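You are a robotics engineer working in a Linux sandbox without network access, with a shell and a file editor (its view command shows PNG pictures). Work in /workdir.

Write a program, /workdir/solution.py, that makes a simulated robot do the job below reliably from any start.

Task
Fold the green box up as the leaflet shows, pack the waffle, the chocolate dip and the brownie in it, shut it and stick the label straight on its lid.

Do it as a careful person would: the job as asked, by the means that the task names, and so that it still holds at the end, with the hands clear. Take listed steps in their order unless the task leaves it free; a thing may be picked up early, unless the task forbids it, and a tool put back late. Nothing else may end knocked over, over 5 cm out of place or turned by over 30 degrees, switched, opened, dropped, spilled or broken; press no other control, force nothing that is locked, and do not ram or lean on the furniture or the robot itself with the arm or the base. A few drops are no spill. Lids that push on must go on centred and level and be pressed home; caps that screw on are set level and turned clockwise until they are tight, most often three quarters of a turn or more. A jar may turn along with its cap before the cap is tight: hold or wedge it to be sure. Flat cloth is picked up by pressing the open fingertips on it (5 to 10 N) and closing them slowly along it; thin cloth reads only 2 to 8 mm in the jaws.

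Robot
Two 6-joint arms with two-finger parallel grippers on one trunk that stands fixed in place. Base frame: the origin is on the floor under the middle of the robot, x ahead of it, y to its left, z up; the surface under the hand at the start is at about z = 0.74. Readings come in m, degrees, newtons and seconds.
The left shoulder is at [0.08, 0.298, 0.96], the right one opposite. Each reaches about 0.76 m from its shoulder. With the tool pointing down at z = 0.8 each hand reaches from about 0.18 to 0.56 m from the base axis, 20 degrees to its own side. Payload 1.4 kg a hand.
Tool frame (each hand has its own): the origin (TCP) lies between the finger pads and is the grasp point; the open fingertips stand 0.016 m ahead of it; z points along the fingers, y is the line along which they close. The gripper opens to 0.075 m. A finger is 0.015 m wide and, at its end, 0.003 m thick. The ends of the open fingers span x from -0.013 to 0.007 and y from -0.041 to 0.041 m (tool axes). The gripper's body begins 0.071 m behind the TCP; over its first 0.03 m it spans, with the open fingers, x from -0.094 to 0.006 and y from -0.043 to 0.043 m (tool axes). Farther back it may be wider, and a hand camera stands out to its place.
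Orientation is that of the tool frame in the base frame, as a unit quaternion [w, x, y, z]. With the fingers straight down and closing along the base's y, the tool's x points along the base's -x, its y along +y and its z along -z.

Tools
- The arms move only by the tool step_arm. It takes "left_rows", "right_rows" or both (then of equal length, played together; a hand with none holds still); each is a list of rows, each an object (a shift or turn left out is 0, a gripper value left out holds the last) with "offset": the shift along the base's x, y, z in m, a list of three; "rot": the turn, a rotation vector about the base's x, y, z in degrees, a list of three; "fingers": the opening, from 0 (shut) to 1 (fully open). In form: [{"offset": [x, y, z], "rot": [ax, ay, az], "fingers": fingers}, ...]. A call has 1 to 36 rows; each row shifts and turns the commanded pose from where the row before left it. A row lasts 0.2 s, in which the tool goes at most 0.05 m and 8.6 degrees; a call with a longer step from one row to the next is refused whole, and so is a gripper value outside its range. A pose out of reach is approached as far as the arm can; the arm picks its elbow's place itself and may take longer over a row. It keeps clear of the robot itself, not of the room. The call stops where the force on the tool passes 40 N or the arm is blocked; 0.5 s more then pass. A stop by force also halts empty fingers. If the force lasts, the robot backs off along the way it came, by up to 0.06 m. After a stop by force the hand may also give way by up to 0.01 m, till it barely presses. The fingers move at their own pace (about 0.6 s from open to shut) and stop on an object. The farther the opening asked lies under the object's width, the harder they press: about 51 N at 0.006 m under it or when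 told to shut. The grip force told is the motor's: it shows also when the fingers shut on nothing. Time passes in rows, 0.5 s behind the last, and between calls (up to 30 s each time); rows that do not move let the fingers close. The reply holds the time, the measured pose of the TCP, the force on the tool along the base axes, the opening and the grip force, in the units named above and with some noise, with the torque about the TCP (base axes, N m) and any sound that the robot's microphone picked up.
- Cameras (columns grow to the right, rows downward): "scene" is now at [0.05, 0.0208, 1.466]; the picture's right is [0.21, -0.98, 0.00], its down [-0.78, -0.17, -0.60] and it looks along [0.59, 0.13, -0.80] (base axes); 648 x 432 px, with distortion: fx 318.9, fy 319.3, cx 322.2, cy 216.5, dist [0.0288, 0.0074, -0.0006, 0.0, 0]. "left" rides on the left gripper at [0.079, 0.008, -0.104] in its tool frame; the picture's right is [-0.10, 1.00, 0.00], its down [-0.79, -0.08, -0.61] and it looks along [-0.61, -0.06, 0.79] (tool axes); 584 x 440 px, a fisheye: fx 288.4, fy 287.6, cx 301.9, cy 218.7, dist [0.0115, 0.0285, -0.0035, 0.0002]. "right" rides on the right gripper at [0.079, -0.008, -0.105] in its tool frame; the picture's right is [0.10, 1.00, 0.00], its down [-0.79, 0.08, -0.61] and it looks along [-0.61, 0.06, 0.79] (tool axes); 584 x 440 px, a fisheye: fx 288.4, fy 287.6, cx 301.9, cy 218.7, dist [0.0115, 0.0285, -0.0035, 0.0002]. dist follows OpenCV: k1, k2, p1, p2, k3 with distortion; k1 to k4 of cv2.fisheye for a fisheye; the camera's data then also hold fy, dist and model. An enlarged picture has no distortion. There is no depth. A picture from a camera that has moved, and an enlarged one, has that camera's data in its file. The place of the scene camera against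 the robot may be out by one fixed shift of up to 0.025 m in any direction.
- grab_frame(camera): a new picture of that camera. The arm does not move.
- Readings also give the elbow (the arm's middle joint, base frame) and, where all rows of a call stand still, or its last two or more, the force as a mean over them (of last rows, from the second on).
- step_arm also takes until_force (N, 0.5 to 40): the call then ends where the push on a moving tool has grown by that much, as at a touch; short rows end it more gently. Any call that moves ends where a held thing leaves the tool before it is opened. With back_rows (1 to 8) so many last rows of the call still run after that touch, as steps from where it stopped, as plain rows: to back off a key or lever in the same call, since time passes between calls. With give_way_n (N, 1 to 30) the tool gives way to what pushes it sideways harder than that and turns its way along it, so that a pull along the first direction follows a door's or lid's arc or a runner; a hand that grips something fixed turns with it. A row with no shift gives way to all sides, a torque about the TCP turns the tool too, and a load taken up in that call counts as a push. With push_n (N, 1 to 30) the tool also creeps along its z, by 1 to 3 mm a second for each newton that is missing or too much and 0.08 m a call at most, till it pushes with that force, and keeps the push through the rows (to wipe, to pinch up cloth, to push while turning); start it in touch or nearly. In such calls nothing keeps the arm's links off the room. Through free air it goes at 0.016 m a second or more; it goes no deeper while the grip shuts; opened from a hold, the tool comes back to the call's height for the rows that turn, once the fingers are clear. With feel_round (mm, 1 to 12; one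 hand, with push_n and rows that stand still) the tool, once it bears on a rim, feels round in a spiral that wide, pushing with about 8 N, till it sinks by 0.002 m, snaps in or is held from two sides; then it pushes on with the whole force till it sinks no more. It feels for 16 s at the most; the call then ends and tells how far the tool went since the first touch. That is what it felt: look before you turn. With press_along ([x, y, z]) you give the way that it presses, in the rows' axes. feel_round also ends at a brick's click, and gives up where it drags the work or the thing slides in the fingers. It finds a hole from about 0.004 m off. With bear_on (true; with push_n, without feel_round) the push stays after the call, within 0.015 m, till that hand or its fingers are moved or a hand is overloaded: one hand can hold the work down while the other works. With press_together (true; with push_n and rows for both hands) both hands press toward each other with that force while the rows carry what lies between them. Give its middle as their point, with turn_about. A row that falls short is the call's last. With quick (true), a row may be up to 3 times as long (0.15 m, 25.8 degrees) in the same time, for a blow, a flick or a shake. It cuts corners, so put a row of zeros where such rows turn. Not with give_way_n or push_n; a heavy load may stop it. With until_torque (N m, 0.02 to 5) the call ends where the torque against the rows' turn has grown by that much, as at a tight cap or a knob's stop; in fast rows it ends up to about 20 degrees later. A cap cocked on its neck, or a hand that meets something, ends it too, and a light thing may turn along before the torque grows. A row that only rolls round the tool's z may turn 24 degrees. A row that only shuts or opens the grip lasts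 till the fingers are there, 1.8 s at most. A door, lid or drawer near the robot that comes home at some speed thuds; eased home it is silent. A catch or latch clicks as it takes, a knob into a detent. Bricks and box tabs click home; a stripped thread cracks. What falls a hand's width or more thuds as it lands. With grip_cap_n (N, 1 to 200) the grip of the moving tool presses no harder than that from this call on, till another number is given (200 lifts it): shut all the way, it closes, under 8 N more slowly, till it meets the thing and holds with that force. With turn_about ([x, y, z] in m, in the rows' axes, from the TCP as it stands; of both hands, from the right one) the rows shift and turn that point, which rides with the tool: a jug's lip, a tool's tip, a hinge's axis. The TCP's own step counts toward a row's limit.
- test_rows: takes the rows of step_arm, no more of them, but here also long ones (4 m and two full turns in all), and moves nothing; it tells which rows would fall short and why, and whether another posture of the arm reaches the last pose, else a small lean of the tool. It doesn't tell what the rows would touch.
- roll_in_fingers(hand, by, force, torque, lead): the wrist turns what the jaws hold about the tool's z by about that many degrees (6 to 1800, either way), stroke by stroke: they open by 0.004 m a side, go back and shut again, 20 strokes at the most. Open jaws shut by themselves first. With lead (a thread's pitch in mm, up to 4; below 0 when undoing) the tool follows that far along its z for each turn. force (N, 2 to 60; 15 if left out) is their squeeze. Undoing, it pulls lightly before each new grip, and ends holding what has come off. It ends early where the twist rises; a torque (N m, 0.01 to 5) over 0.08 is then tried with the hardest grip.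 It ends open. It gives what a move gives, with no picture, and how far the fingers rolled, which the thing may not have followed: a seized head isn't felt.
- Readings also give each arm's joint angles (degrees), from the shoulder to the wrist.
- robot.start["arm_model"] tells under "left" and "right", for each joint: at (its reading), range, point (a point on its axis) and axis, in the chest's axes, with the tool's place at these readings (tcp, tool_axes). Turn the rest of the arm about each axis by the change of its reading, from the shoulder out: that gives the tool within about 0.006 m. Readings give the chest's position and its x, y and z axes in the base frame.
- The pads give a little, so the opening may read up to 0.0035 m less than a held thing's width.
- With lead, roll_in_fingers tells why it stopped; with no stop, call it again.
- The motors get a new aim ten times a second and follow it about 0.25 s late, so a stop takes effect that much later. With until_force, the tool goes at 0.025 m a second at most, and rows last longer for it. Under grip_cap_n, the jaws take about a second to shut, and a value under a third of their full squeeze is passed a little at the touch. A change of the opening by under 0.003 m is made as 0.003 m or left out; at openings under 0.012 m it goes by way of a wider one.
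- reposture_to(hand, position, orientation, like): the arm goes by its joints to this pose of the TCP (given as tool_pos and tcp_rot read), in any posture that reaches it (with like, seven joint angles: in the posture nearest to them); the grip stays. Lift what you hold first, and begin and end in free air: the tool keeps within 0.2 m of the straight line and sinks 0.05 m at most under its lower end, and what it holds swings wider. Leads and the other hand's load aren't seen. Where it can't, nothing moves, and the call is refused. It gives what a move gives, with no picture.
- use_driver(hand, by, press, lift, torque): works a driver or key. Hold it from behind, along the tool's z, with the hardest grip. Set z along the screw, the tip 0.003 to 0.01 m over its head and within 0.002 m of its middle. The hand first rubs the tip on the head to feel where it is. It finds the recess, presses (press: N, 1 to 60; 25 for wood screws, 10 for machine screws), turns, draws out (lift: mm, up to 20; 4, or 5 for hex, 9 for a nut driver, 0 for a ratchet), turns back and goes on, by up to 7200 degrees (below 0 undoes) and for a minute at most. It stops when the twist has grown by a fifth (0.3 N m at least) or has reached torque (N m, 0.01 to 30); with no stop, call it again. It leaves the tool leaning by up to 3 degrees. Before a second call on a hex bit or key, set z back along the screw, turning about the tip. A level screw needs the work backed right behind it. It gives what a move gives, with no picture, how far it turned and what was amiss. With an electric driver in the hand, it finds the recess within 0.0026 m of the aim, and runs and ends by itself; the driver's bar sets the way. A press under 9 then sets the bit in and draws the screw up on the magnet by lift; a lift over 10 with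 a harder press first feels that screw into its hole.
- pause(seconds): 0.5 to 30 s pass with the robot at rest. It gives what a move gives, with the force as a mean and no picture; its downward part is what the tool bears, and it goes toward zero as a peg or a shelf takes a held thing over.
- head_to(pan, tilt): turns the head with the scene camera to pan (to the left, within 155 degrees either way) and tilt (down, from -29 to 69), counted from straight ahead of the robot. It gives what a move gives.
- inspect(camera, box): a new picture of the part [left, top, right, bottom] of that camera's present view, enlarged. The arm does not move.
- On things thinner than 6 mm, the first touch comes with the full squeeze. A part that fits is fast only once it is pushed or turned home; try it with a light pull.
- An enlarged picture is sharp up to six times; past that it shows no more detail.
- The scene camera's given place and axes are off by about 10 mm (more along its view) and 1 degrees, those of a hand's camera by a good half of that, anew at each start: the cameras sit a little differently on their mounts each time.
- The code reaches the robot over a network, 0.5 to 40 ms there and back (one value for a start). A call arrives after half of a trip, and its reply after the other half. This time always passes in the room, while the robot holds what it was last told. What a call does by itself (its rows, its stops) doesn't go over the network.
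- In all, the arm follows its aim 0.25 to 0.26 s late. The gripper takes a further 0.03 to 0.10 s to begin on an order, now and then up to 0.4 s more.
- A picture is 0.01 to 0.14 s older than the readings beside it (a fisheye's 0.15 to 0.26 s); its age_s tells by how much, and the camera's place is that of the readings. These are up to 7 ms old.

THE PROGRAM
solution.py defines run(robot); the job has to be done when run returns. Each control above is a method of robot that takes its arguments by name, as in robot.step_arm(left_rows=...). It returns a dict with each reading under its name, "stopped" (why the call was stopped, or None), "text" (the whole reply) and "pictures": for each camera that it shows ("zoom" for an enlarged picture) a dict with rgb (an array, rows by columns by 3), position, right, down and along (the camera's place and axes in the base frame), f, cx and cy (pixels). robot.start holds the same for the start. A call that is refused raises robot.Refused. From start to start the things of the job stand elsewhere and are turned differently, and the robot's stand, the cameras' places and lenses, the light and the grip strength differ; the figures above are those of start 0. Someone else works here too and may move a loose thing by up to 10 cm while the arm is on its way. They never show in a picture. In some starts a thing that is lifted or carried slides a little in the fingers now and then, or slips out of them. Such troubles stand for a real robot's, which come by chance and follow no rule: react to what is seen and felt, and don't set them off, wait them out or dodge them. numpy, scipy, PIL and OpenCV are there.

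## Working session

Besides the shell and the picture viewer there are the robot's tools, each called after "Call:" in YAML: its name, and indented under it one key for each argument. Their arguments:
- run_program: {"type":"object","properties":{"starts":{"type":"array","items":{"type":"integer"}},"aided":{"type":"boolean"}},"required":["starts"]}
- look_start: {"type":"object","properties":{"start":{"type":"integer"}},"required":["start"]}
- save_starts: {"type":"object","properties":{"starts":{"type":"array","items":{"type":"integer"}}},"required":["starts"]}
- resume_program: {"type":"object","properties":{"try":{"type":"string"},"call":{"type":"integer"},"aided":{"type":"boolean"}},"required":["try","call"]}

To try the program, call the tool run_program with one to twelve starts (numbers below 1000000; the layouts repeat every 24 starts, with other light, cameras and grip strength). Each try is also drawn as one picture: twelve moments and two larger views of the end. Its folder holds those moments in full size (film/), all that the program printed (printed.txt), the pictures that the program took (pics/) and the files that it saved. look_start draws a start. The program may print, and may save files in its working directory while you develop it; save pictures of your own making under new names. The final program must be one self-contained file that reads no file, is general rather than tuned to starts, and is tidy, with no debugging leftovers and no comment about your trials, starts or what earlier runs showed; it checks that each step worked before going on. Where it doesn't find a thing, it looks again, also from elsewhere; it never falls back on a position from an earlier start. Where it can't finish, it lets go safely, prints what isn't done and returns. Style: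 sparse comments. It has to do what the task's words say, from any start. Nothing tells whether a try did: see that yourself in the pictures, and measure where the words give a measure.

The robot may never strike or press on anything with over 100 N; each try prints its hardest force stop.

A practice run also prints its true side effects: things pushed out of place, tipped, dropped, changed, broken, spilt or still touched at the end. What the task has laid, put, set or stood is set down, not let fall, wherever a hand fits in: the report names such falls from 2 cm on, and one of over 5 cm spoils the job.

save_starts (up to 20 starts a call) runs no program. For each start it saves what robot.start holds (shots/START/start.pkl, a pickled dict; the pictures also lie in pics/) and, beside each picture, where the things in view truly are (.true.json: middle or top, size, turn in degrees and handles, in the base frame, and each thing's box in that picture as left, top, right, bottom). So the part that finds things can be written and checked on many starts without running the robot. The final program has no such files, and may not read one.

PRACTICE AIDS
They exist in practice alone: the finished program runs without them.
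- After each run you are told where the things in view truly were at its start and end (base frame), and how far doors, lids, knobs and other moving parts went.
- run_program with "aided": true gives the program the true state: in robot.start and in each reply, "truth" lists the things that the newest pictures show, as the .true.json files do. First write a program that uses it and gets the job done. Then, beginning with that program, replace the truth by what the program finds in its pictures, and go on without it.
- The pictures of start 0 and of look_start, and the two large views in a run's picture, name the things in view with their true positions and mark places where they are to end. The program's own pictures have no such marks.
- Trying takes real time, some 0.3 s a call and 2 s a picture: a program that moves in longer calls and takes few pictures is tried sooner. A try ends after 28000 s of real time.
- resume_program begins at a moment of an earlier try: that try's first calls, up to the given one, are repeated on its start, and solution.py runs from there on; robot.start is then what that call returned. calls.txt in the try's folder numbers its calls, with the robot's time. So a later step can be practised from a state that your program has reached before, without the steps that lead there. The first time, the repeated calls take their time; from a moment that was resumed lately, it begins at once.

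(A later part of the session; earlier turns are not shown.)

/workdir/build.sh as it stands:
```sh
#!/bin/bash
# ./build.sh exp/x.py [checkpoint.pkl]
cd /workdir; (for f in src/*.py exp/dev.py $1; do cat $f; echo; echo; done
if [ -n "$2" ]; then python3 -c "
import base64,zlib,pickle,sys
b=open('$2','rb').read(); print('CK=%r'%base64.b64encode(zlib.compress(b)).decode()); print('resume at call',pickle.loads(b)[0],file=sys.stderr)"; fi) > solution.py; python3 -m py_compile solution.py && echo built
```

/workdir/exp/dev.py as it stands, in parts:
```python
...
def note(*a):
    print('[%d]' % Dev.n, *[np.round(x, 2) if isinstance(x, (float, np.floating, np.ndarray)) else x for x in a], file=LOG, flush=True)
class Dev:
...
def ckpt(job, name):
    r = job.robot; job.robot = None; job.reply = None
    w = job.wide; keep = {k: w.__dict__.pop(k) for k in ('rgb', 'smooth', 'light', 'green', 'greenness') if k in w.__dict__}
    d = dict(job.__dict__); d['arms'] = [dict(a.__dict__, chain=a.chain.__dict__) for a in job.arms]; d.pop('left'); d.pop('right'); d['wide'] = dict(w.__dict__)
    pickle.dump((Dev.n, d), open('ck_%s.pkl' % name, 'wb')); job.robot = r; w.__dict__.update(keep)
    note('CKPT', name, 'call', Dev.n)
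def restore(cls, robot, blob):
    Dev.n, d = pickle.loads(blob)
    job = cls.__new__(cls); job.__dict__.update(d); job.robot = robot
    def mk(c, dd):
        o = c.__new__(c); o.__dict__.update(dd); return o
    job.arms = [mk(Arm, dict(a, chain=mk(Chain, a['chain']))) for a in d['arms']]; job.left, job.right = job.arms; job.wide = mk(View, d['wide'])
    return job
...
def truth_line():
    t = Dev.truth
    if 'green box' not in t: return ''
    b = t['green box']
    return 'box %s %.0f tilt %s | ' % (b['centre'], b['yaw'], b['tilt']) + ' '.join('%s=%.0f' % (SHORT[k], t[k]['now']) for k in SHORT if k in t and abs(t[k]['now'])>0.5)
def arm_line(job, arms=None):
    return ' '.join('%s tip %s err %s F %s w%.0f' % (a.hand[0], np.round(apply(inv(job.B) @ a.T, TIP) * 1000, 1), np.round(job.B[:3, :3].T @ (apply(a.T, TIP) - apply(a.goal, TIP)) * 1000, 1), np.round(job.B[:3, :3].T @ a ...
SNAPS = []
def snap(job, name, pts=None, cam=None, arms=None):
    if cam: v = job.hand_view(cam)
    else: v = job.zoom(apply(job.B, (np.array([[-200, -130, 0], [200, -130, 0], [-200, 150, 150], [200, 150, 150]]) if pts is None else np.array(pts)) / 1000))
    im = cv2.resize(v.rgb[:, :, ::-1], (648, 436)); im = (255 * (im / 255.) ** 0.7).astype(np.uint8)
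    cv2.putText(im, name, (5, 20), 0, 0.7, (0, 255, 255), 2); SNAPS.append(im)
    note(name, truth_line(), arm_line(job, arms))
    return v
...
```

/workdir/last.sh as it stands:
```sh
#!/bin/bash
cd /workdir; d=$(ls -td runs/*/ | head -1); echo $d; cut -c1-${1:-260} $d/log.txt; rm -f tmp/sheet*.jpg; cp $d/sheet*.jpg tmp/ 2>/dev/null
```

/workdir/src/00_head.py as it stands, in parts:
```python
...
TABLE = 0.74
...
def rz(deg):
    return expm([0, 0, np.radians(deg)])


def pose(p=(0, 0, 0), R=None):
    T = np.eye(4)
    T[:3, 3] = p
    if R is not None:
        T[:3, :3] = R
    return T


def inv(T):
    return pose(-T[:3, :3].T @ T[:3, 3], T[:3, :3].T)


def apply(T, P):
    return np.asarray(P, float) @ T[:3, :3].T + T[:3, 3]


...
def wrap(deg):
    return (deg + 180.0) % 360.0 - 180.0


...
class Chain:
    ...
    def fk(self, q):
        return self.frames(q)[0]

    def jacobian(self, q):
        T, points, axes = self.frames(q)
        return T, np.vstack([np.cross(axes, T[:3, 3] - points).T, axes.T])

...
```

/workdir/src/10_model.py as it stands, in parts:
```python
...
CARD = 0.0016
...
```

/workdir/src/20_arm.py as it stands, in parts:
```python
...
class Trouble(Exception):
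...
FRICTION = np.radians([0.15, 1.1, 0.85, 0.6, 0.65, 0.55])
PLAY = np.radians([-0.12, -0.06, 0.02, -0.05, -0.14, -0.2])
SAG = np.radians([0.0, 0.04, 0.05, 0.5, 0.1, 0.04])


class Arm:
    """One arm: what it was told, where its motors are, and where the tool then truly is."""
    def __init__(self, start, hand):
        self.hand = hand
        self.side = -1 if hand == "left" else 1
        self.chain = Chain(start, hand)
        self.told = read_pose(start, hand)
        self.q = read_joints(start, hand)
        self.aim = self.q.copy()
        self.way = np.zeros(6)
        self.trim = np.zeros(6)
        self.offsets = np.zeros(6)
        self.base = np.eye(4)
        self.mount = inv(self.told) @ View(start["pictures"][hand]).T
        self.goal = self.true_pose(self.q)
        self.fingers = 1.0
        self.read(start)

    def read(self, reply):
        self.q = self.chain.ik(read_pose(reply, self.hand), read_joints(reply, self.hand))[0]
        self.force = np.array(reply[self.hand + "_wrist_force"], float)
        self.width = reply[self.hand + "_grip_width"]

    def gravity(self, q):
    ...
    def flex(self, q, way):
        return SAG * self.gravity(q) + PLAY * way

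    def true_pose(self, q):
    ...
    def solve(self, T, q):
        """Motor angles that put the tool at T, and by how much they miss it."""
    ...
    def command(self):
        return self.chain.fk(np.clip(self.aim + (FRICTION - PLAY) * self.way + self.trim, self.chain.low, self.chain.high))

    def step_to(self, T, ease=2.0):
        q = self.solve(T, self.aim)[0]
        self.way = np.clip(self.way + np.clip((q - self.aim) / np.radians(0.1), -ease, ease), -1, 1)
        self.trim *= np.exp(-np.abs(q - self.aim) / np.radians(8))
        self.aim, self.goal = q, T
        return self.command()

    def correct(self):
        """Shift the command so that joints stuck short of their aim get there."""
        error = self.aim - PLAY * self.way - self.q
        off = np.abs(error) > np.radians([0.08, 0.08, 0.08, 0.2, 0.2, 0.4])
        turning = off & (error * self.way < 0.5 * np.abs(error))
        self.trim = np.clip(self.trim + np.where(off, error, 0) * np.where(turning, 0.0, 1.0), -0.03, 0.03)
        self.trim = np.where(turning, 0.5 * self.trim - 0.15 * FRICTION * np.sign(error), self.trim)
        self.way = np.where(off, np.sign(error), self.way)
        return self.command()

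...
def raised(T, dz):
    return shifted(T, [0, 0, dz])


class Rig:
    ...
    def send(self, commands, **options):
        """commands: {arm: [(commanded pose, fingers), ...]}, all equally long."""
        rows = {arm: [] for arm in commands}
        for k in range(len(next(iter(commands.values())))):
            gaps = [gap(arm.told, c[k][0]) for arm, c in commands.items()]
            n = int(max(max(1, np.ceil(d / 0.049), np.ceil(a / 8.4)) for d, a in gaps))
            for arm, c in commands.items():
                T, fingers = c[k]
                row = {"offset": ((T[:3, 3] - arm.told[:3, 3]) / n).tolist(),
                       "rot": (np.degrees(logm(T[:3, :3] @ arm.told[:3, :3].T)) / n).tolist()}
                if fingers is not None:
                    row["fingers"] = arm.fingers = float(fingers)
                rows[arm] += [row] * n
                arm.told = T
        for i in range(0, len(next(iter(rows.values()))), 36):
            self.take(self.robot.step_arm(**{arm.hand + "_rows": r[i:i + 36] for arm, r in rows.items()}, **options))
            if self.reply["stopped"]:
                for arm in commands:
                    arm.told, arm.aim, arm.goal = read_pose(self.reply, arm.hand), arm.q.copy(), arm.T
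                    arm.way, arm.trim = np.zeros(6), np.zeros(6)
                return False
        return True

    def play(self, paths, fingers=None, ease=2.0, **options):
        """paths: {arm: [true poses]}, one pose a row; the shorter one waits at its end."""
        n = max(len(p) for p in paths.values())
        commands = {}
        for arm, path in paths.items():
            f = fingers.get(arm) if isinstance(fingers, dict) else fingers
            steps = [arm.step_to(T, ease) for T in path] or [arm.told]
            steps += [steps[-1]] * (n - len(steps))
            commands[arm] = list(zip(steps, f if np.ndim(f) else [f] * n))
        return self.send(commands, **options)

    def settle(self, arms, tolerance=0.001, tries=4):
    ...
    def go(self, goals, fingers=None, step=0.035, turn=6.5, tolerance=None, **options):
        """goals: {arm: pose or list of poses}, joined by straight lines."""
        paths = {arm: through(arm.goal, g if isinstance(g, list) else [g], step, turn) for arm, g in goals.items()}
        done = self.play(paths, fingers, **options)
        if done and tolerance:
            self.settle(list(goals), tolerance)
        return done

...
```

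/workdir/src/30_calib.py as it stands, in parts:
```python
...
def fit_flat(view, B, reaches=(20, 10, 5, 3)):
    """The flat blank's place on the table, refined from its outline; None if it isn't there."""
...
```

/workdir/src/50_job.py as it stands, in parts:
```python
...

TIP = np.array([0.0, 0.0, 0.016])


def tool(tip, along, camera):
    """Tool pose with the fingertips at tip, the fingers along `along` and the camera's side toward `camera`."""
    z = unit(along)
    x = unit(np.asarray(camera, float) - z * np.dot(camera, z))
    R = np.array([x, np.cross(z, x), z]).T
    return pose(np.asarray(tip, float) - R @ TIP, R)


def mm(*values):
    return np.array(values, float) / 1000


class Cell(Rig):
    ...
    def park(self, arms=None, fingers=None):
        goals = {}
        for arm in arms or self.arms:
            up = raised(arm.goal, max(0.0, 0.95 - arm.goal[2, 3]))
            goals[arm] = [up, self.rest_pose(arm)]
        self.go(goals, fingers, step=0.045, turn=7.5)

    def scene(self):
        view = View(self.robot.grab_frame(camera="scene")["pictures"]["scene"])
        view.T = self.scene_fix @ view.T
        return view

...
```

View /workdir/tmp/sheet0.jpg

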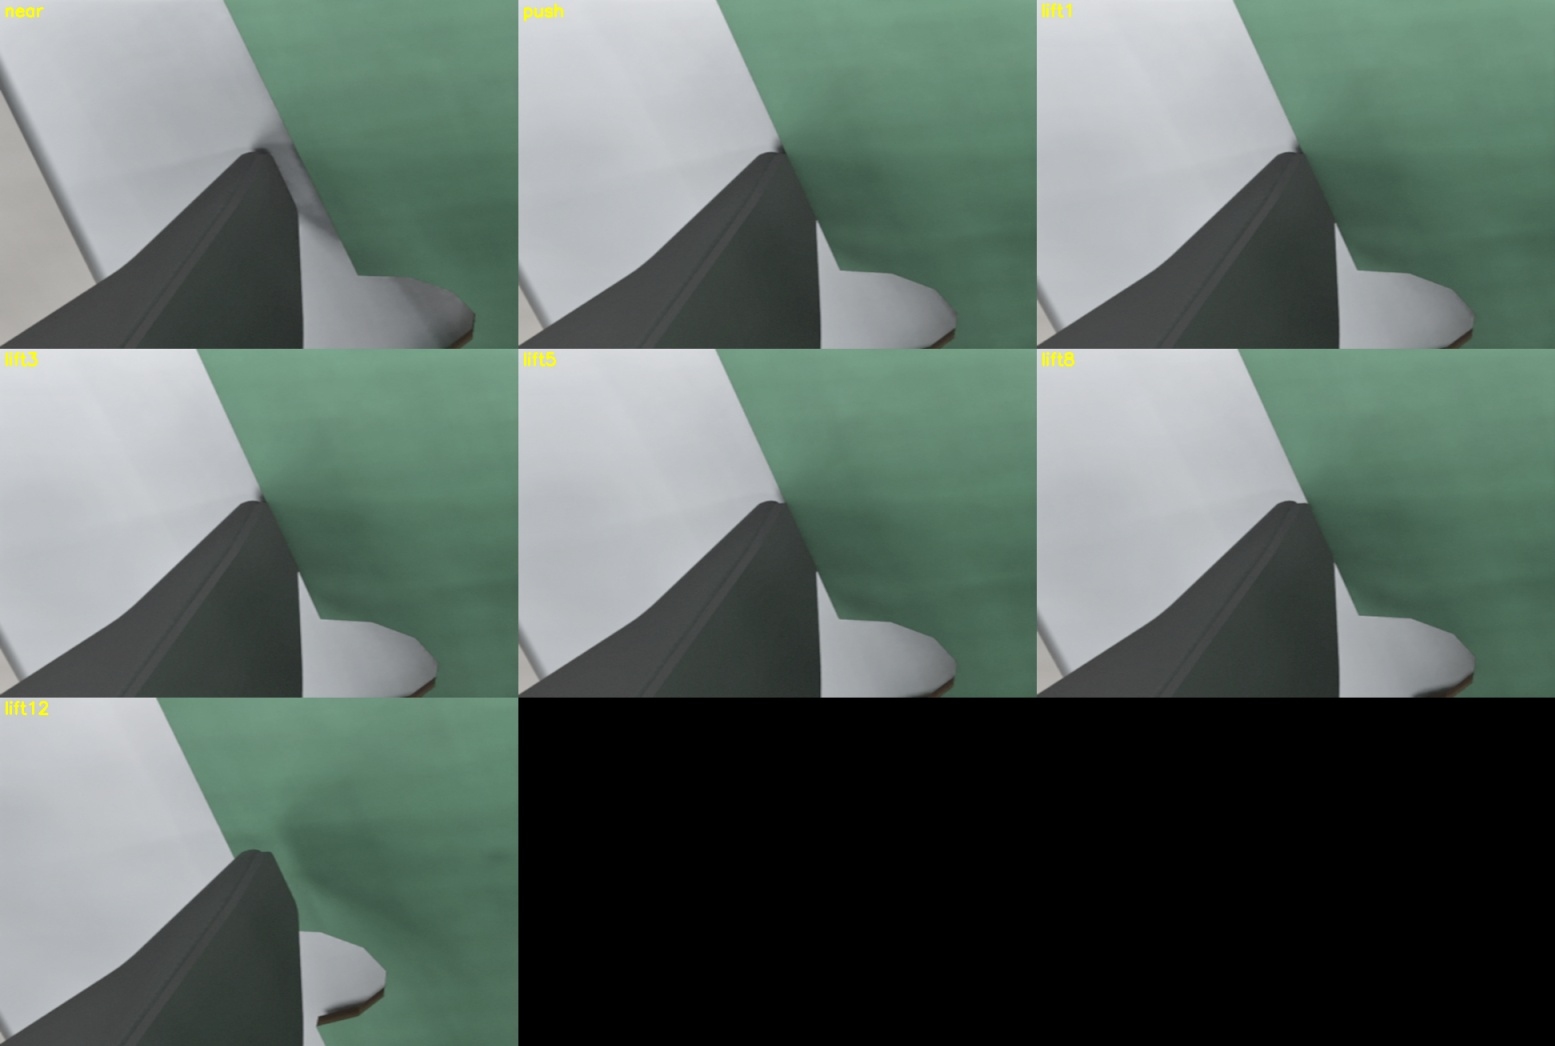

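```bash
cd /workdir
python3 - <<'EOF'
s=open('src/20_arm.py').read()
s=s.replace("""SAG = np.radians([0.0, 0.04, 0.05, 0.5, 0.1, 0.04])
""","""SAG = np.radians([0.0, 0.04, 0.05, 0.5, 0.1, 0.04])
SOFTNESS = 1 / np.array([80.0, 80.0, 80.0, 40.0, 20.0, 20.0])
TIP = np.array([0.0, 0.0, 0.016])
""")
s=s.replace("""        self.trim = np.zeros(6)
        self.offsets""","""        self.trim = np.zeros(6)
        self.load = np.zeros(3)
        self.contact = TIP
        self.strain = np.zeros(6)
        self.offsets""")
s=s.replace("""        return SAG * self.gravity(q) + PLAY * way
""","""        return SAG * (self.gravity(q) - self.strain) + PLAY * way
""")
s=s.replace("""        return self.chain.fk(np.clip(self.aim + (FRICTION - PLAY) * self.way + self.trim, self.chain.low, self.chain.high))

    def step_to(self, T, ease=2.0):
        q = self.solve(T, self.aim)[0]
        self.way = np.clip(self.way + np.clip((q - self.aim) / np.radians(0.1), -ease, ease), -1, 1)
        self.trim *= np.exp(-np.abs(q - self.aim) / np.radians(8))
        self.aim, self.goal = q, T
        return self.command()
""","""        q = self.aim + (FRICTION - PLAY) * self.way + self.trim + (SOFTNESS + SAG) * self.strain
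        return self.chain.fk(np.clip(q, self.chain.low, self.chain.high))

    def step_to(self, T, load, ease=2.0):
        \"\"\"The command that brings the tool to T and has it push there with the force `load`.\"\"\"
        q = self.solve(T, self.aim)[0]
        strain = self.chain.jacobian(q)[1].T @ np.r_[load, np.cross(T[:3, :3] @ self.contact, load)]
        change = q - self.aim + 0.5 * SOFTNESS * (strain - self.strain)
        self.way = np.clip(self.way + np.clip(change / np.radians(0.1), -ease, ease), -1, 1)
        self.trim *= np.exp(-np.abs(q - self.aim) / np.radians(8))
        self.aim, self.goal, self.load, self.strain = q, T, load, strain
        return self.command()
""")
s=s.replace("error = self.aim - PLAY * self.way - self.q","error = self.aim - PLAY * self.way + SAG * self.strain - self.q")
s=s.replace("""    def play(self, paths, fingers=None, ease=2.0, **options):
        \"\"\"paths: {arm: [true poses]}, one pose a row; the shorter one waits at its end.\"\"\"
        n = max(len(p) for p in paths.values())
        commands = {}
        for arm, path in paths.items():
            f = fingers.get(arm) if isinstance(fingers, dict) else fingers
            steps = [arm.step_to(T, ease) for T in path] or [arm.told]
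            steps += [steps[-1]] * (n - len(steps))
            commands[arm] = list(zip(steps, f if np.ndim(f) else [f] * n))
        return self.send(commands, **options)
""","""    def play(self, paths, fingers=None, loads={}, ease=2.0, **options):
        \"\"\"paths: {arm: [true poses]}, one pose a row; the shorter one waits at its end. Loads change evenly.\"\"\"
        n = max(len(p) for p in paths.values())
        commands = {}
        for arm in {*paths, *loads}:
            path = list(paths.get(arm, [arm.goal]))
            path += path[-1:] * (n - len(path))
            f = fingers.get(arm) if isinstance(fingers, dict) else fingers if arm in paths else None
            ramp = np.linspace(arm.load, np.asarray(loads.get(arm, arm.load), float), n + 1)[1:]
            steps = [arm.step_to(T, load, ease) for T, load in zip(path, ramp)]
            commands[arm] = list(zip(steps, f if np.ndim(f) else [f] * n))
        return self.send(commands, **options)

    def bear(self, loads, rows=4):
        return self.play({arm: [arm.goal] * rows for arm in loads}, loads=loads)
""")
s=s.replace("arm.way, arm.trim = np.zeros(6), np.zeros(6)","arm.way, arm.trim, arm.strain, arm.load = np.zeros(6), np.zeros(6), np.zeros(6), np.zeros(3)")
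open('src/20_arm.py','w').write(s)
s=open('src/50_job.py').read()
s=s.replace("TIP = np.array([0.0, 0.0, 0.016])\n\n\n","")
open('src/50_job.py','w').write(s)
s=open('exp/dev.py').read()
s=s.replace("mk(Arm, dict(a, chain","mk(Arm, dict(dict(load=np.zeros(3), strain=np.zeros(6), contact=TIP), **dict(a, chain").replace("mk(Chain, a['chain']))) for a","mk(Chain, a['chain'])))) for a")
open('exp/dev.py','w').write(s)
EOF
cat > exp/e9.py <<'EOF'
def experiment(j):
    L,R=j.arms; B=j.B
    j.park(); j.B=B=fit_flat(j.scene(),B)
    box=[[-170,-160,0],[170,-160,0],[-170,60,120],[170,60,120]]
    H=B@tool(mm(25,20,0),[-0.6,0.1,-1],[0,-1,0])
    j.go({R:[raised(H,0.08),raised(H,0.006)]},0.0,tolerance=0.002); j.go({R:H},step=0.003); j.bear({R:[0,0,-18]}); note(arm_line(j,[R]))
    j.B=B=fit_flat(j.scene(),B); note(truth_line()); ckpt(j,'held')
    origin,out,Lf=(-30,-61.6,0),np.array([0,-1.,0]),67.7
    def G(x,z,t=6,w=0.0375):
        T=tool(mm(*origin)+out*x/1000+mm(0,0,z),-out*np.tan(np.radians(t))+[0,0,-1],(-1,0,0))
        return j.B@T@pose([0,-w*np.sign(T[:3,1]@out),0])
    def A(a,r,*k): a=np.radians(a); return G(r*np.cos(a),r*np.sin(a),*k)
    def at():
        d=(apply(inv(j.B)@L.T,L.contact)-apply(inv(j.B)@G(0,0),L.contact))*1000; return np.round([d@out-Lf,d[2]],1)
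    def pic(tag):
        j.scene(); note(tag,at(),L.force,truth_line(),arm_line(j,[R]))
    o=B[:3,:3]@out
    for F in (6,10):
        L.contact=np.array([0,0.0375*np.sign((inv(B)@G(0,0))[:3,1]@out),0.016])
        j.go({L:[G(Lf+25,45),G(Lf+20,4)]},1.0,tolerance=0.0015)
        j.go({L:[G(Lf+8,0),G(Lf+2,-2),G(Lf,-2)]},step=0.003); pic('near')
        j.bear({L:-o*F,R:o*F*0.8+[0,0,-18]},5); pic('push')
        j.play({L:[A(a,Lf) for a in range(0,16,2)]},loads={L:-o*F+[0,0,0.5]}); pic('15')
        if Dev.truth['front wall']['now']>4: break
        j.go({L:[G(Lf+10,15),G(Lf+12,45)]},step=0.01,loads={L:[0,0,0],R:[0,0,-18]}); j.B=fit_flat(j.scene(),j.B)
    else: return
    j.play({L:[A(a,Lf) for a in range(18,50,3)]},loads={L:-o*F*0.7+[0,0,-F*0.3],R:o*F*0.5+[0,0,-18]}); snap(j,'48',box)
    j.go({L:[G(Lf+15,30),G(Lf+15,8)]},step=0.01,loads={L:[0,0,0],R:[0,0,-18]}); pic('rel')
    L.contact=TIP
    j.go({L:[G(Lf+15,4,22,0)]},0.0); j.go({L:[G(Lf-12,4,22,0)]+[A(a,52,22,0) for a in (15,30,45,60)]},step=0.006,loads={R:o*2+[0,0,-18]}); snap(j,'60',box)
    j.go({L:[A(a,50,22,0) for a in (75,90,105,120)]},step=0.01); snap(j,'120',box)
    j.go({L:[A(a,48,15,0) for a in (135,150,165,175)]},step=0.01,loads={R:[0,0,-18]}); j.bear({L:[0,0,-8]}); snap(j,'flat',box)
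    j.bear({L:[0,0,0]}); j.go({L:[A(a,50,15,0) for a in range(165,60,-15)]+[G(40,90,0,0)]},step=0.015); snap(j,'rel',box)
EOF
./build.sh exp/e9.py runs/006_start0/ck_slid.pkl
```

```text
builtresume at call 60
```

Call:
resume_program:
  try: "runs/006_start0"
  call: 60
  aided: true

```text
start 0: the program ran to its end; ended at 115 s after 33 calls; force stops 0; side effects: waffle box is still touched; picture: runs/020_start0/film.png
truly, at the start (base frame, m): green box middle [0.432, 0.085, 0.741], turned -76.0 degrees; waffle middle [0.457, 0.403, 0.749], turned 129.0 degrees; green box inside top [0.435, 0.086, 0.743], turned -76.0 degrees; chocolate dip middle [0.32, 0.573, 0.748], turned -28.0 degrees; brownie middle [0.336, 0.398, 0.748], turned 170.0 degrees; label middle [0.402, -0.283, 0.815], turned -84.0 degrees; label feeder middle [0.439, -0.279, 0.777], turned -84.0 degrees; green box left inner wall middle [0.379, 0.29, 0.741], turned to 0.0 degrees (shut 90.0, open 0.0); green box left front ear middle [0.309, 0.185, 0.741], turned to -0.0 degrees (shut 90.0, open 0.0); green box left wall top middle [0.388, 0.255, 0.741], turned to 0.0 degrees (shut 90.0, open 0.0); green box left outer wall middle [0.397, 0.219, 0.741], turned to 0.0 degrees (shut 90.0, open 0.0); green box left back ear middle [0.491, 0.233, 0.741], turned to 0.0 degrees (shut 90.0, open 0.0); green box front wall middle [0.339, 0.062, 0.741], turned to 0.0 degrees (shut 90.0, open 0.0); green box right inner wall middle [0.485, -0.119, 0.741], turned to 0.0 degrees (shut 90.0, open 0.0); green box back wall middle [0.524, 0.109, 0.741], turned to -0.0 degrees (shut 90.0, open 0.0); green box right front ear middle [0.372, -0.062, 0.741], turned to -0.0 degrees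 (shut 90.0, open 0.0)
truly, at the end (base frame, m): green box middle [0.407, 0.027, 0.741], turned -84.0 degrees; waffle middle [0.457, 0.403, 0.749], turned 129.0 degrees; green box inside top [0.411, 0.028, 0.743], turned -84.0 degrees; chocolate dip middle [0.32, 0.573, 0.748], turned -28.0 degrees; brownie middle [0.336, 0.398, 0.748], turned 170.0 degrees; label middle [0.402, -0.283, 0.815], turned -84.0 degrees; green box front wall middle [0.313, 0.018, 0.741], turned to 0.0 degrees (shut 90.0, open 0.0); green box back wall middle [0.503, 0.037, 0.741], turned to 0.0 degrees (shut 90.0, open 0.0); green box right outer wall middle [0.421, -0.109, 0.741], turned to 0.0 degrees (shut 90.0, open 0.0); green box left front ear middle [0.301, 0.145, 0.742], turned to 0.0 degrees (shut 90.0, open 0.0); green box right back ear middle [0.514, -0.09, 0.742], turned to 0.0 degrees (shut 90.0, open 0.0); green box right wall top middle [0.424, -0.147, 0.742], turned to 0.1 degrees (shut 90.0, open 0.0); green box right front ear middle [0.326, -0.109, 0.742], turned to 0.0 degrees (shut 90.0, open 0.0); green box left outer wall middle [0.394, 0.164, 0.741], turned to -0.0 degrees (shut 90.0, open 0.0); green box lid middle [0.596, 0.046, 0.741], turned to -0.0 degrees (shut 90.0, open 0.0); green box left back ear middle [0.489, 0.164, 0.742], turned to 0.0 degrees (shut 90.0, open 0.0)
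truly, parts that move: green box left inner wall turns from 90 (shut) to 0 (open) degrees: 0 at the start, 0 to 0 on the way, 0 at the end; green box left front ear turns from 90 (shut) to 0 (open) degrees: -0 at the start, -0 to -0 on the way, 0 at the end; green box left wall top turns from 90 (shut) to 0 (open) degrees: 0 at the start, 0 to 0.1 on the way, 0.1 at the end; green box left outer wall turns from 90 (shut) to 0 (open) degrees: 0 at the start, 0 to 0 on the way, -0 at the end; green box left back ear turns from 90 (shut) to 0 (open) degrees: 0 at the start, 0 to 0 on the way, 0 at the end; green box front wall turns from 90 (shut) to 0 (open) degrees: 0 at the start, 0 to 0 on the way, 0 at the end; green box right inner wall turns from 90 (shut) to 0 (open) degrees: 0 at the start, 0 to 0 on the way, 0 at the end; green box back wall turns from 90 (shut) to 0 (open) degrees: -0 at the start, -0 to -0 on the way, 0 at the end
```

```bash
cd /workdir && ./last.sh
```

```text
runs/020_start0/
[68] r tip [21.5 19.5  0.5] err [-3.5 -0.5  0.5] F [ 1.  2. 19.] w0
[69] box [0.407, 0.027, 0.741] -84 tilt 0 | 
[69] CKPT held call 69
[75] near [ 2.  -1.3] [-2.6  2.7  0.6] box [0.407, 0.027, 0.741] -84 tilt 0 |  r tip [21.3 19.4  0.5] err [-3.5 -0.6  0.5] F [ 1.  1. 19.] w0
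[77] push [-18.    1.9] [-0.8  0.  -2.4] box [0.407, 0.027, 0.741] -84 tilt 0 |  r tip [22.5 18.9 -0.6] err [-2.3 -1.1 -0.6] F [ 4.  4. 20.] w0
[79] 15 [-20.7  20. ] [ 0.2 -0.2 -2.2] box [0.407, 0.027, 0.741] -84 tilt 0 |  r tip [22.3 18.8 -0.6] err [-2.5 -1.2 -0.6] F [ 4.  5. 20.] w0
[87] near [ 1.8 -1.2] [-2.9  1.5  0.3] box [0.407, 0.027, 0.741] -84 tilt 0 |  r tip [21.4 20.1  1. ] err [-3.6  0.1  1. ] F [ 0. -1. 13.] w0
[88] TEXT ['left hand out of reach, approached as far as the arm can: row 5 (row 5: the arm would meet the other arm; short by 0.007 m and 1.0 degrees)']
[89] push [ 1.8 -0.3] [-6.5 -1.8 -1.9] box [0.407, 0.027, 0.741] -84 tilt 0 |  r tip [21.5 20.  -0.3] err [-3.4 -0.  -0.3] F [ 5.  7. 22.] w0
[91] 15 [-30.9  22.1] [-0.2  0.4 -1.5] box [0.407, 0.027, 0.741] -84 tilt 0 |  r tip [21.5 19.9 -0.2] err [-3.4 -0.1 -0.2] F [ 5.  7. 22.] w0
[93] CKPT end call 93
```

```bash
cd /workdir && python3 - <<'EOF'
s=open('exp/e9.py').read()
s=s.replace("H=B@tool(mm(25,20,0),[-0.6,0.1,-1],[0,-1,0])","H=B@tool(mm(35,20,0),[-0.8,0.0,-1],[0,-1,0])")
s=s.replace("(-30,-61.6,0),np","(-40,-61.6,0),np")
s=s.replace("""j.go({L:[G(Lf+8,0),G(Lf+2,-2),G(Lf,-2)]},step=0.003); pic('near')
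        j.bear({L:-o*F,R:o*F*0.8+[0,0,-18]},5); pic('push')
        j.play({L:[A(a,Lf) for a in range(0,16,2)]},loads={L:-o*F+[0,0,0.5]}); pic('15')""",
"""j.go({L:[G(Lf+8,0),G(Lf+3,-2)]},step=0.003); j.go({L:[G(Lf,-2)]},step=0.001,loads={L:[0,0,-3]}); pic('near')
        j.bear({L:-o*F+[0,0,-3],R:o*F*0.8+[0,0,-18]},5); pic('push')
        j.bear({L:-o*F},3); pic('unload')
        j.play({L:[A(a,Lf) for a in range(0,16,2)]},loads={L:-o*F+[0,0,0.5]}); pic('15')""")
s=s.replace("for F in (6,10)","for F in (6,8,10)")
open('exp/e9.py','w').write(s)
EOF
./build.sh exp/e9.py runs/006_start0/ck_slid.pkl
```

```text
builtresume at call 60
```

Call:
resume_program:
  try: "runs/006_start0"
  call: 60
  aided: true

```text
start 0: the program ran to its end; ended at 133 s after 54 calls; force stops 0; side effects: waffle box is still touched; picture: runs/021_start0/film.png
truly, at the start (base frame, m): green box middle [0.432, 0.085, 0.741], turned -76.0 degrees; waffle middle [0.457, 0.403, 0.749], turned 129.0 degrees; green box inside top [0.435, 0.086, 0.743], turned -76.0 degrees; chocolate dip middle [0.32, 0.573, 0.748], turned -28.0 degrees; brownie middle [0.336, 0.398, 0.748], turned 170.0 degrees; label middle [0.402, -0.283, 0.815], turned -84.0 degrees; label feeder middle [0.439, -0.279, 0.777], turned -84.0 degrees; green box left inner wall middle [0.379, 0.29, 0.741], turned to 0.0 degrees (shut 90.0, open 0.0); green box left front ear middle [0.309, 0.185, 0.741], turned to -0.0 degrees (shut 90.0, open 0.0); green box left wall top middle [0.388, 0.255, 0.741], turned to 0.0 degrees (shut 90.0, open 0.0); green box left outer wall middle [0.397, 0.219, 0.741], turned to 0.0 degrees (shut 90.0, open 0.0); green box left back ear middle [0.491, 0.233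, 0.741], turned to 0.0 degrees (shut 90.0, open 0.0); green box front wall middle [0.339, 0.062, 0.741], turned to 0.0 degrees (shut 90.0, open 0.0); green box right inner wall middle [0.485, -0.119, 0.741], turned to 0.0 degrees (shut 90.0, open 0.0); green box back wall middle [0.524, 0.109, 0.741], turned to -0.0 degrees (shut 90.0, open 0.0); green box right front ear middle [0.372, -0.062, 0.741], turned to -0.0 degrees (shut 90.0, open 0.0)
truly, at the end (base frame, m): green box middle [0.406, 0.028, 0.741], turned -84.0 degrees; waffle middle [0.457, 0.403, 0.749], turned 129.0 degrees; green box inside top [0.41, 0.028, 0.743], turned -84.0 degrees; chocolate dip middle [0.32, 0.573, 0.748], turned -28.0 degrees; brownie middle [0.336, 0.398, 0.748], turned 170.0 degrees; label middle [0.402, -0.283, 0.815], turned -84.0 degrees; green box front wall middle [0.311, 0.019, 0.742], turned to 0.0 degrees (shut 90.0, open 0.0); green box back wall middle [0.501, 0.037, 0.742], turned to 0.0 degrees (shut 90.0, open 0.0); green box right outer wall middle [0.42, -0.109, 0.742], turned to 0.0 degrees (shut 90.0, open 0.0); green box right back ear middle [0.512, -0.09, 0.742], turned to 0.0 degrees (shut 90.0, open 0.0); green box left front ear middle [0.3, 0.146, 0.742], turned to 0.0 degrees (shut 90.0, open 0.0); green box right wall top middle [0.423, -0.146, 0.742], turned to 0.1 degrees (shut 90.0, open 0.0); green box right front ear middle [0.325, -0.108, 0.742], turned to 0.0 degrees (shut 90.0, open 0.0); green box left outer wall middle [0.393, 0.165, 0.742], turned to 0.0 degrees (shut 90.0, open 0.0); green box lid middle [0.595, 0.046, 0.742], turned to -0.0 degrees (shut 90.0, open 0.0); green box right inner wall middle [0.427, -0.183, 0.742], turned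 to 0.0 degrees (shut 90.0, open 0.0)
truly, parts that move: green box left inner wall turns from 90 (shut) to 0 (open) degrees: 0 at the start, 0 to 0 on the way, 0 at the end; green box left front ear turns from 90 (shut) to 0 (open) degrees: -0 at the start, -0 to -0 on the way, 0 at the end; green box left wall top turns from 90 (shut) to 0 (open) degrees: 0 at the start, 0 to 0.1 on the way, 0.1 at the end; green box left outer wall turns from 90 (shut) to 0 (open) degrees: 0 at the start, 0 to 0 on the way, 0 at the end; green box left back ear turns from 90 (shut) to 0 (open) degrees: 0 at the start, 0 to 0 on the way, 0 at the end; green box front wall turns from 90 (shut) to 0 (open) degrees: 0 at the start, 0 to 0.2 on the way, 0 at the end; green box right inner wall turns from 90 (shut) to 0 (open) degrees: 0 at the start, 0 to 0 on the way, 0 at the end; green box back wall turns from 90 (shut) to 0 (open) degrees: -0 at the start, -0 to -0 on the way, 0 at the end
```

```bash
cd /workdir && ./last.sh 170
```

```text
runs/021_start0/
[66] r tip [30.3 20.4  0.1] err [-4.7  0.4  0.1] F [-0.  2. 16.] w0
[67] box [0.407, 0.027, 0.741] -84 tilt 0 | 
[67] CKPT held call 67
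[75] near [ 3.  -2.8] [-2.5  2.4  4.3] box [0.407, 0.027, 0.741] -84 tilt 0 |  r tip [30.2 20.2  0. ] err [-4.7  0.1  0. ] F [ 1.  2. 18.] w0
[77] push [ 2.2 -2.1] [-5.5 -1.  -2. ] box [0.407, 0.027, 0.741] -84 tilt 0 |  r tip [31.3 20.1 -1.2] err [-3.6  0.1 -1.2] F [ 3.  6. 19.] w0
[79] unload [ 1.7 -2.1] [-5.  -0.9 -2.7] box [0.407, 0.027, 0.741] -84 tilt 0 |  r tip [31.2 20.1 -1.2] err [-3.7  0.1 -1.2] F [ 3.  5. 19.] w0
[81] 15 [-21.4  20.2] [ 0.4 -0.2 -1.4] box [0.407, 0.027, 0.741] -84 tilt 0 |  r tip [31.2 20.1 -1.1] err [-3.7  0.1 -1.1] F [ 4.  5. 19.] w0
[91] near [0.5 0. ] [-3.   1.5  4. ] box [0.407, 0.027, 0.741] -84 tilt 0 |  r tip [30.6 21.4  0.3] err [-4.8  1.3  0.3] F [-1.  2. 13.] w0
[93] push [-26.5   3.5] [-0.5  0.1 -0.8] box [0.407, 0.027, 0.741] -84 tilt 0 |  r tip [31.1 20.3 -1. ] err [-4.2  0.2 -1. ] F [ 4.  6. 20.] w0
[95] unload [-29.6   5.3] [ 0.2  0.4 -2.1] box [0.407, 0.028, 0.741] -84 tilt 0 |  r tip [31.1 20.3 -1. ] err [-4.2  0.2 -1. ] F [ 3.  6. 20.] w0
[97] 15 [-29.9  23.9] [-0.6 -0.7 -3. ] box [0.407, 0.028, 0.741] -84 tilt 0 |  r tip [31.1 20.2 -1. ] err [-4.2  0.1 -1. ] F [ 4.  6. 18.] w0
[106] near [ 1.5 -0.3] [-2.6  1.7  4.2] box [0.407, 0.028, 0.741] -84 tilt 0 |  r tip [30.6 21.2  0.3] err [-4.6  1.   0.3] F [ 1.  0. 12.] w0
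[108] push [-34.    4.7] [-0.2 -0.7 -2. ] box [0.406, 0.028, 0.741] -84 tilt 0 |  r tip [29.9 19.8 -1. ] err [-5.4 -0.4 -1. ] F [ 5.  5. 21.] w0
[110] unload [-37.5   6.4] [-0.6 -0.3 -2.2] box [0.406, 0.028, 0.741] -84 tilt 0 |  r tip [29.9 19.7 -1. ] err [-5.4 -0.5 -1. ] F [ 5.  6. 21.] w0
[112] 15 [-37.6  25. ] [-0.1 -1.5 -1.5] box [0.406, 0.028, 0.741] -84 tilt 0 |  r tip [29.7 19.6 -1. ] err [-5.6 -0.6 -1. ] F [ 4.  7. 20.] w0
[114] CKPT end call 114
```

```bash
cd /workdir && cat >> exp/dev.py <<'EOF'
NAMES = {'front wall': 'front', 'back wall': 'back', 'lid': 'lid', 'tuck flap': 'tuck'}
for s_, c_ in (('left', 'L'), ('right', 'R')):
    for a_, b_ in (('front ear', 'fear'), ('back ear', 'bear'), ('outer wall', 'outer'), ('wall top', 'top'), ('inner wall', 'inner'), ('lid wing', 'wing')): NAMES[s_ + ' ' + a_] = b_ + c_
def true_B():
    t = Dev.truth; b = t['green box']
    P, Q = [(0, 0)], [b['centre'][:2]]
    for k, p in (('front wall', (0, -61.6)), ('back wall', (0, 61.6)), ('left outer wall', (-103.3, 0)), ('right outer wall', (103.3, 0))):
        if k in t: P.append(p); Q.append(t[k]['pivot'][:2])
    P, Q = np.array(P) / 1000, np.array(Q)
    f = least_squares(lambda x: np.r_[((P @ rz(x[2])[:2, :2].T + x[:2] - Q) * 1000).ravel(), wrap(x[2] - b['yaw'])], [*b['centre'][:2], b['yaw']]).x
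    return pose([f[0], f[1], TABLE + CARD], rz(f[2]))
def tlook(j, tag='', arms=None, pic=None):
    """dev: pose and angles from the truth"""
    if pic is None: j.scene()
    else: snap(j, tag, pic, arms=arms or [])
    if not hasattr(j, 'toff'): j.toff = j.B @ inv(true_B()); note('toff', j.toff[:3, 3] * 1000)
    if 'green box' in Dev.truth: j.B = j.toff @ true_B()
    for k, n in NAMES.items():
        if k in Dev.truth: j.angles[n] = Dev.truth[k]['now']
    if pic is None: note(tag, truth_line(), arm_line(j, arms) if arms else '')
EOF
sed -i 's/for a in arms or job.arms)/for a in (job.arms if arms is None else arms))/' exp/dev.py
cat > exp/prim.py <<'EOF'
OPEN = 0.0375
def edge_pose(j, origin, out, cam, x, z, t, half=OPEN, side=(0, 0, 0)):
    out = np.array(out, float)
    T = tool(mm(*origin) + out * x / 1000 + mm(0, 0, z), -out * np.tan(np.radians(t)) + np.array(side) + [0, 0, -1], cam)
    return j.B @ T @ pose([0, -half * np.sign(T[:3, 1] @ out), 0])
def polar(a, r): return r * np.cos(np.radians(a)), r * np.sin(np.radians(a))
def raise_edge(j, arm, name, origin, out, Lf, cam, top, push=18, t=7):
    G = lambda x, z: edge_pose(j, origin, out, cam, x, z, t)
    for k in range(4):
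        j.go({arm: [G(Lf + 16, 45), G(Lf + 14, 4)]}, 1.0, tolerance=0.0015)
        j.go({arm: [G(Lf + 9, -2), G(Lf + 4, -4), G(Lf - push, -4)]}, step=0.003); note('pushed', arm_line(j, [arm]))
        j.go({arm: [G(x - push, z) for x, z in (polar(a, Lf) for a in range(10, top + 1, 10))]}, step=0.003); note('up', arm_line(j, [arm]))
        j.go({arm: [G(Lf + 12, 25), G(Lf + 14, 45)]}, step=0.012); tlook(j, 'raised')
        if j.angles[name] > 5: return True
    raise Trouble('no lift')
def hold(j, arm, at, along, cam=(0, -1, 0), force=18):
    H = j.B @ tool(mm(*at), along, cam)
    j.go({arm: [raised(H, 0.08), raised(H, 0.006)]}, 0.0, tolerance=0.002); j.go({arm: H}, step=0.003); j.bear({arm: [0, 0, -force]})
def unhold(j, arm, up=0.1):
    j.bear({arm: [0, 0, 0]}, 3); j.go({arm: raised(arm.goal, up)})
EOF
cat > exp/e10.py <<'EOF'
def experiment(j):
    L,R=j.arms
    box=[[-170,-160,0],[170,-160,0],[-170,60,120],[170,60,120]]
    tlook(j)
    raise_edge(j,L,'fearL',(-100,-90,0),(-1,0,0),56.3,(0,-1,0),40); ckpt(j,'ear')
    def G(x,z,t=28,u=-120,h=OPEN): return edge_pose(j,(u,-61.6,0),(0,-1,0),(-1,0,0),x,z,t,h)
    j.go({L:[G(80,60),G(78,5)]},1.0,tolerance=0.0015)
    j.go({L:[G(72,-1),G(52,-1)]},step=0.003); tlook(j,'under',[L],box)
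    j.go({L:[G(*polar(a,54)) for a in (10,20,30,40,50)]},step=0.004); tlook(j,'50',[L],box)
    j.go({L:[G(85,15)]},step=0.01); tlook(j,'rel',[L],box)
    if j.angles['front']<8: return
    ckpt(j,'front20')
    def A(a,r,t): return G(*polar(a,r),t,-40,0)
    j.go({L:[G(82,4,25,-40,0)]},0.0); j.go({L:[G(55,4,25,-40,0)]+[A(a,52,25) for a in (15,30,45,60)]},step=0.006); tlook(j,'60',[L],box)
    j.go({L:[A(a,50,22) for a in (75,90,105,120)]},step=0.01); tlook(j,'120',[L],box)
    j.go({L:[A(a,48,15) for a in (135,150,165,175)]},step=0.01); j.bear({L:[0,0,-8]}); tlook(j,'flat',[L],box)
    j.bear({L:[0,0,0]}); j.go({L:[A(a,50,15) for a in range(165,60,-15)]+[G(40,90,0,-40,0)]},step=0.015); tlook(j,'rel',[L],box)
EOF
./build.sh "exp/prim.py exp/e10.py" runs/021_start0/ck_held.pkl
```

```text
builtresume at call 67
```

Call:
resume_program:
  try: "runs/021_start0"
  call: 67
  aided: true

```text
start 0: the program ran to its end; ended at 117 s after 21 calls; force stops 0; side effects: waffle box is still touched; picture: runs/022_start0/film.png
truly, at the start (base frame, m): green box middle [0.432, 0.085, 0.741], turned -76.0 degrees; waffle middle [0.457, 0.403, 0.749], turned 129.0 degrees; green box inside top [0.435, 0.086, 0.743], turned -76.0 degrees; chocolate dip middle [0.32, 0.573, 0.748], turned -28.0 degrees; brownie middle [0.336, 0.398, 0.748], turned 170.0 degrees; label middle [0.402, -0.283, 0.815], turned -84.0 degrees; label feeder middle [0.439, -0.279, 0.777], turned -84.0 degrees; green box left inner wall middle [0.379, 0.29, 0.741], turned to 0.0 degrees (shut 90.0, open 0.0); green box left front ear middle [0.309, 0.185, 0.741], turned to -0.0 degrees (shut 90.0, open 0.0); green box left wall top middle [0.388, 0.255, 0.741], turned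 to 0.0 degrees (shut 90.0, open 0.0); green box left outer wall middle [0.397, 0.219, 0.741], turned to 0.0 degrees (shut 90.0, open 0.0); green box left back ear middle [0.491, 0.233, 0.741], turned to 0.0 degrees (shut 90.0, open 0.0); green box front wall middle [0.339, 0.062, 0.741], turned to 0.0 degrees (shut 90.0, open 0.0); green box right inner wall middle [0.485, -0.119, 0.741], turned to 0.0 degrees (shut 90.0, open 0.0); green box back wall middle [0.524, 0.109, 0.741], turned to -0.0 degrees (shut 90.0, open 0.0); green box right front ear middle [0.372, -0.062, 0.741], turned to -0.0 degrees (shut 90.0, open 0.0)
truly, at the end (base frame, m): green box middle [0.408, 0.028, 0.741], turned -85.0 degrees; waffle middle [0.457, 0.403, 0.749], turned 129.0 degrees; green box inside top [0.412, 0.028, 0.743], turned -85.0 degrees; chocolate dip middle [0.32, 0.573, 0.748], turned -28.0 degrees; brownie middle [0.336, 0.398, 0.748], turned 170.0 degrees; label middle [0.402, -0.283, 0.815], turned -84.0 degrees; green box left front ear middle [0.303, 0.146, 0.749], turned to 15.1 degrees (shut 90.0, open 0.0); green box back wall middle [0.503, 0.036, 0.742], turned to 0.0 degrees (shut 90.0, open 0.0); green box right outer wall middle [0.42, -0.109, 0.742], turned to 0.0 degrees (shut 90.0, open 0.0); green box right back ear middle [0.513, -0.091, 0.742], turned to 0.0 degrees (shut 90.0, open 0.0); green box left outer wall middle [0.396, 0.165, 0.742], turned to 0.0 degrees (shut 90.0, open 0.0); green box front wall middle [0.313, 0.019, 0.742], turned to 0.7 degrees (shut 90.0, open 0.0); green box right wall top middle [0.424, -0.146, 0.742], turned to 0.1 degrees (shut 90.0, open 0.0); green box left wall top middle [0.392, 0.202, 0.742], turned to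 0.1 degrees (shut 90.0, open 0.0); green box right front ear middle [0.326, -0.108, 0.742], turned to 0.0 degrees (shut 90.0, open 0.0); green box left inner wall middle [0.389, 0.239, 0.742], turned to -0.0 degrees (shut 90.0, open 0.0)
truly, parts that move: green box left inner wall turns from 90 (shut) to 0 (open) degrees: 0 at the start, 0 to 0 on the way, -0 at the end; green box left front ear turns from 90 (shut) to 0 (open) degrees: -0 at the start, -0 to 15.1 on the way, 15.1 at the end; green box left wall top turns from 90 (shut) to 0 (open) degrees: 0 at the start, 0 to 0.1 on the way, 0.1 at the end; green box left outer wall turns from 90 (shut) to 0 (open) degrees: 0 at the start, 0 to 0 on the way, 0 at the end; green box left back ear turns from 90 (shut) to 0 (open) degrees: 0 at the start, 0 to 0 on the way, 0 at the end; green box front wall turns from 90 (shut) to 0 (open) degrees: 0 at the start, 0 to 0.7 on the way, 0.7 at the end; green box right inner wall turns from 90 (shut) to 0 (open) degrees: 0 at the start, 0 to 0 on the way, 0 at the end; green box back wall turns from 90 (shut) to 0 (open) degrees: -0 at the start, -0 to -0 on the way, 0 at the end
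```

```bash
cd /workdir && ./last.sh 190
```

```text
runs/022_start0/
[68] toff [-4.1  2.6  0. ]
[68]  box [0.407, 0.027, 0.741] -84 tilt 0 |  
[74] pushed l tip [-117.9  -91.3   -0.2] err [-16.9  -1.3  -0.8] F [-4. -1.  3.] w75
[75] up l tip [-101.4  -91.8   38.1] err [-13.5  -1.8  -2.6] F [-0.  1. -2.] w74
[77] raised box [0.407, 0.027, 0.741] -84 tilt 0 | feL=14 
[77] CKPT ear call 77
[84] under box [0.407, 0.027, 0.741] -84 tilt 0 | feL=14 l tip [-118.6  -95.8   14.5] err [  1.4 -15.3  -2.1] F [-1. -8. 10.] w74
[86] 50 box [0.408, 0.028, 0.741] -85 tilt 0 | F=1 feL=15 l tip [-117.1  -64.8   57.3] err [ 2.9 -1.6 -1.7] F [ 1. -1. -3.] w74
[88] rel box [0.408, 0.028, 0.741] -85 tilt 0 | F=1 feL=15 l tip [-126.  -115.1   29.5] err [-6.  -1.6 -3.1] F [0. 1. 2.] w74
[88] CKPT end call 88
```

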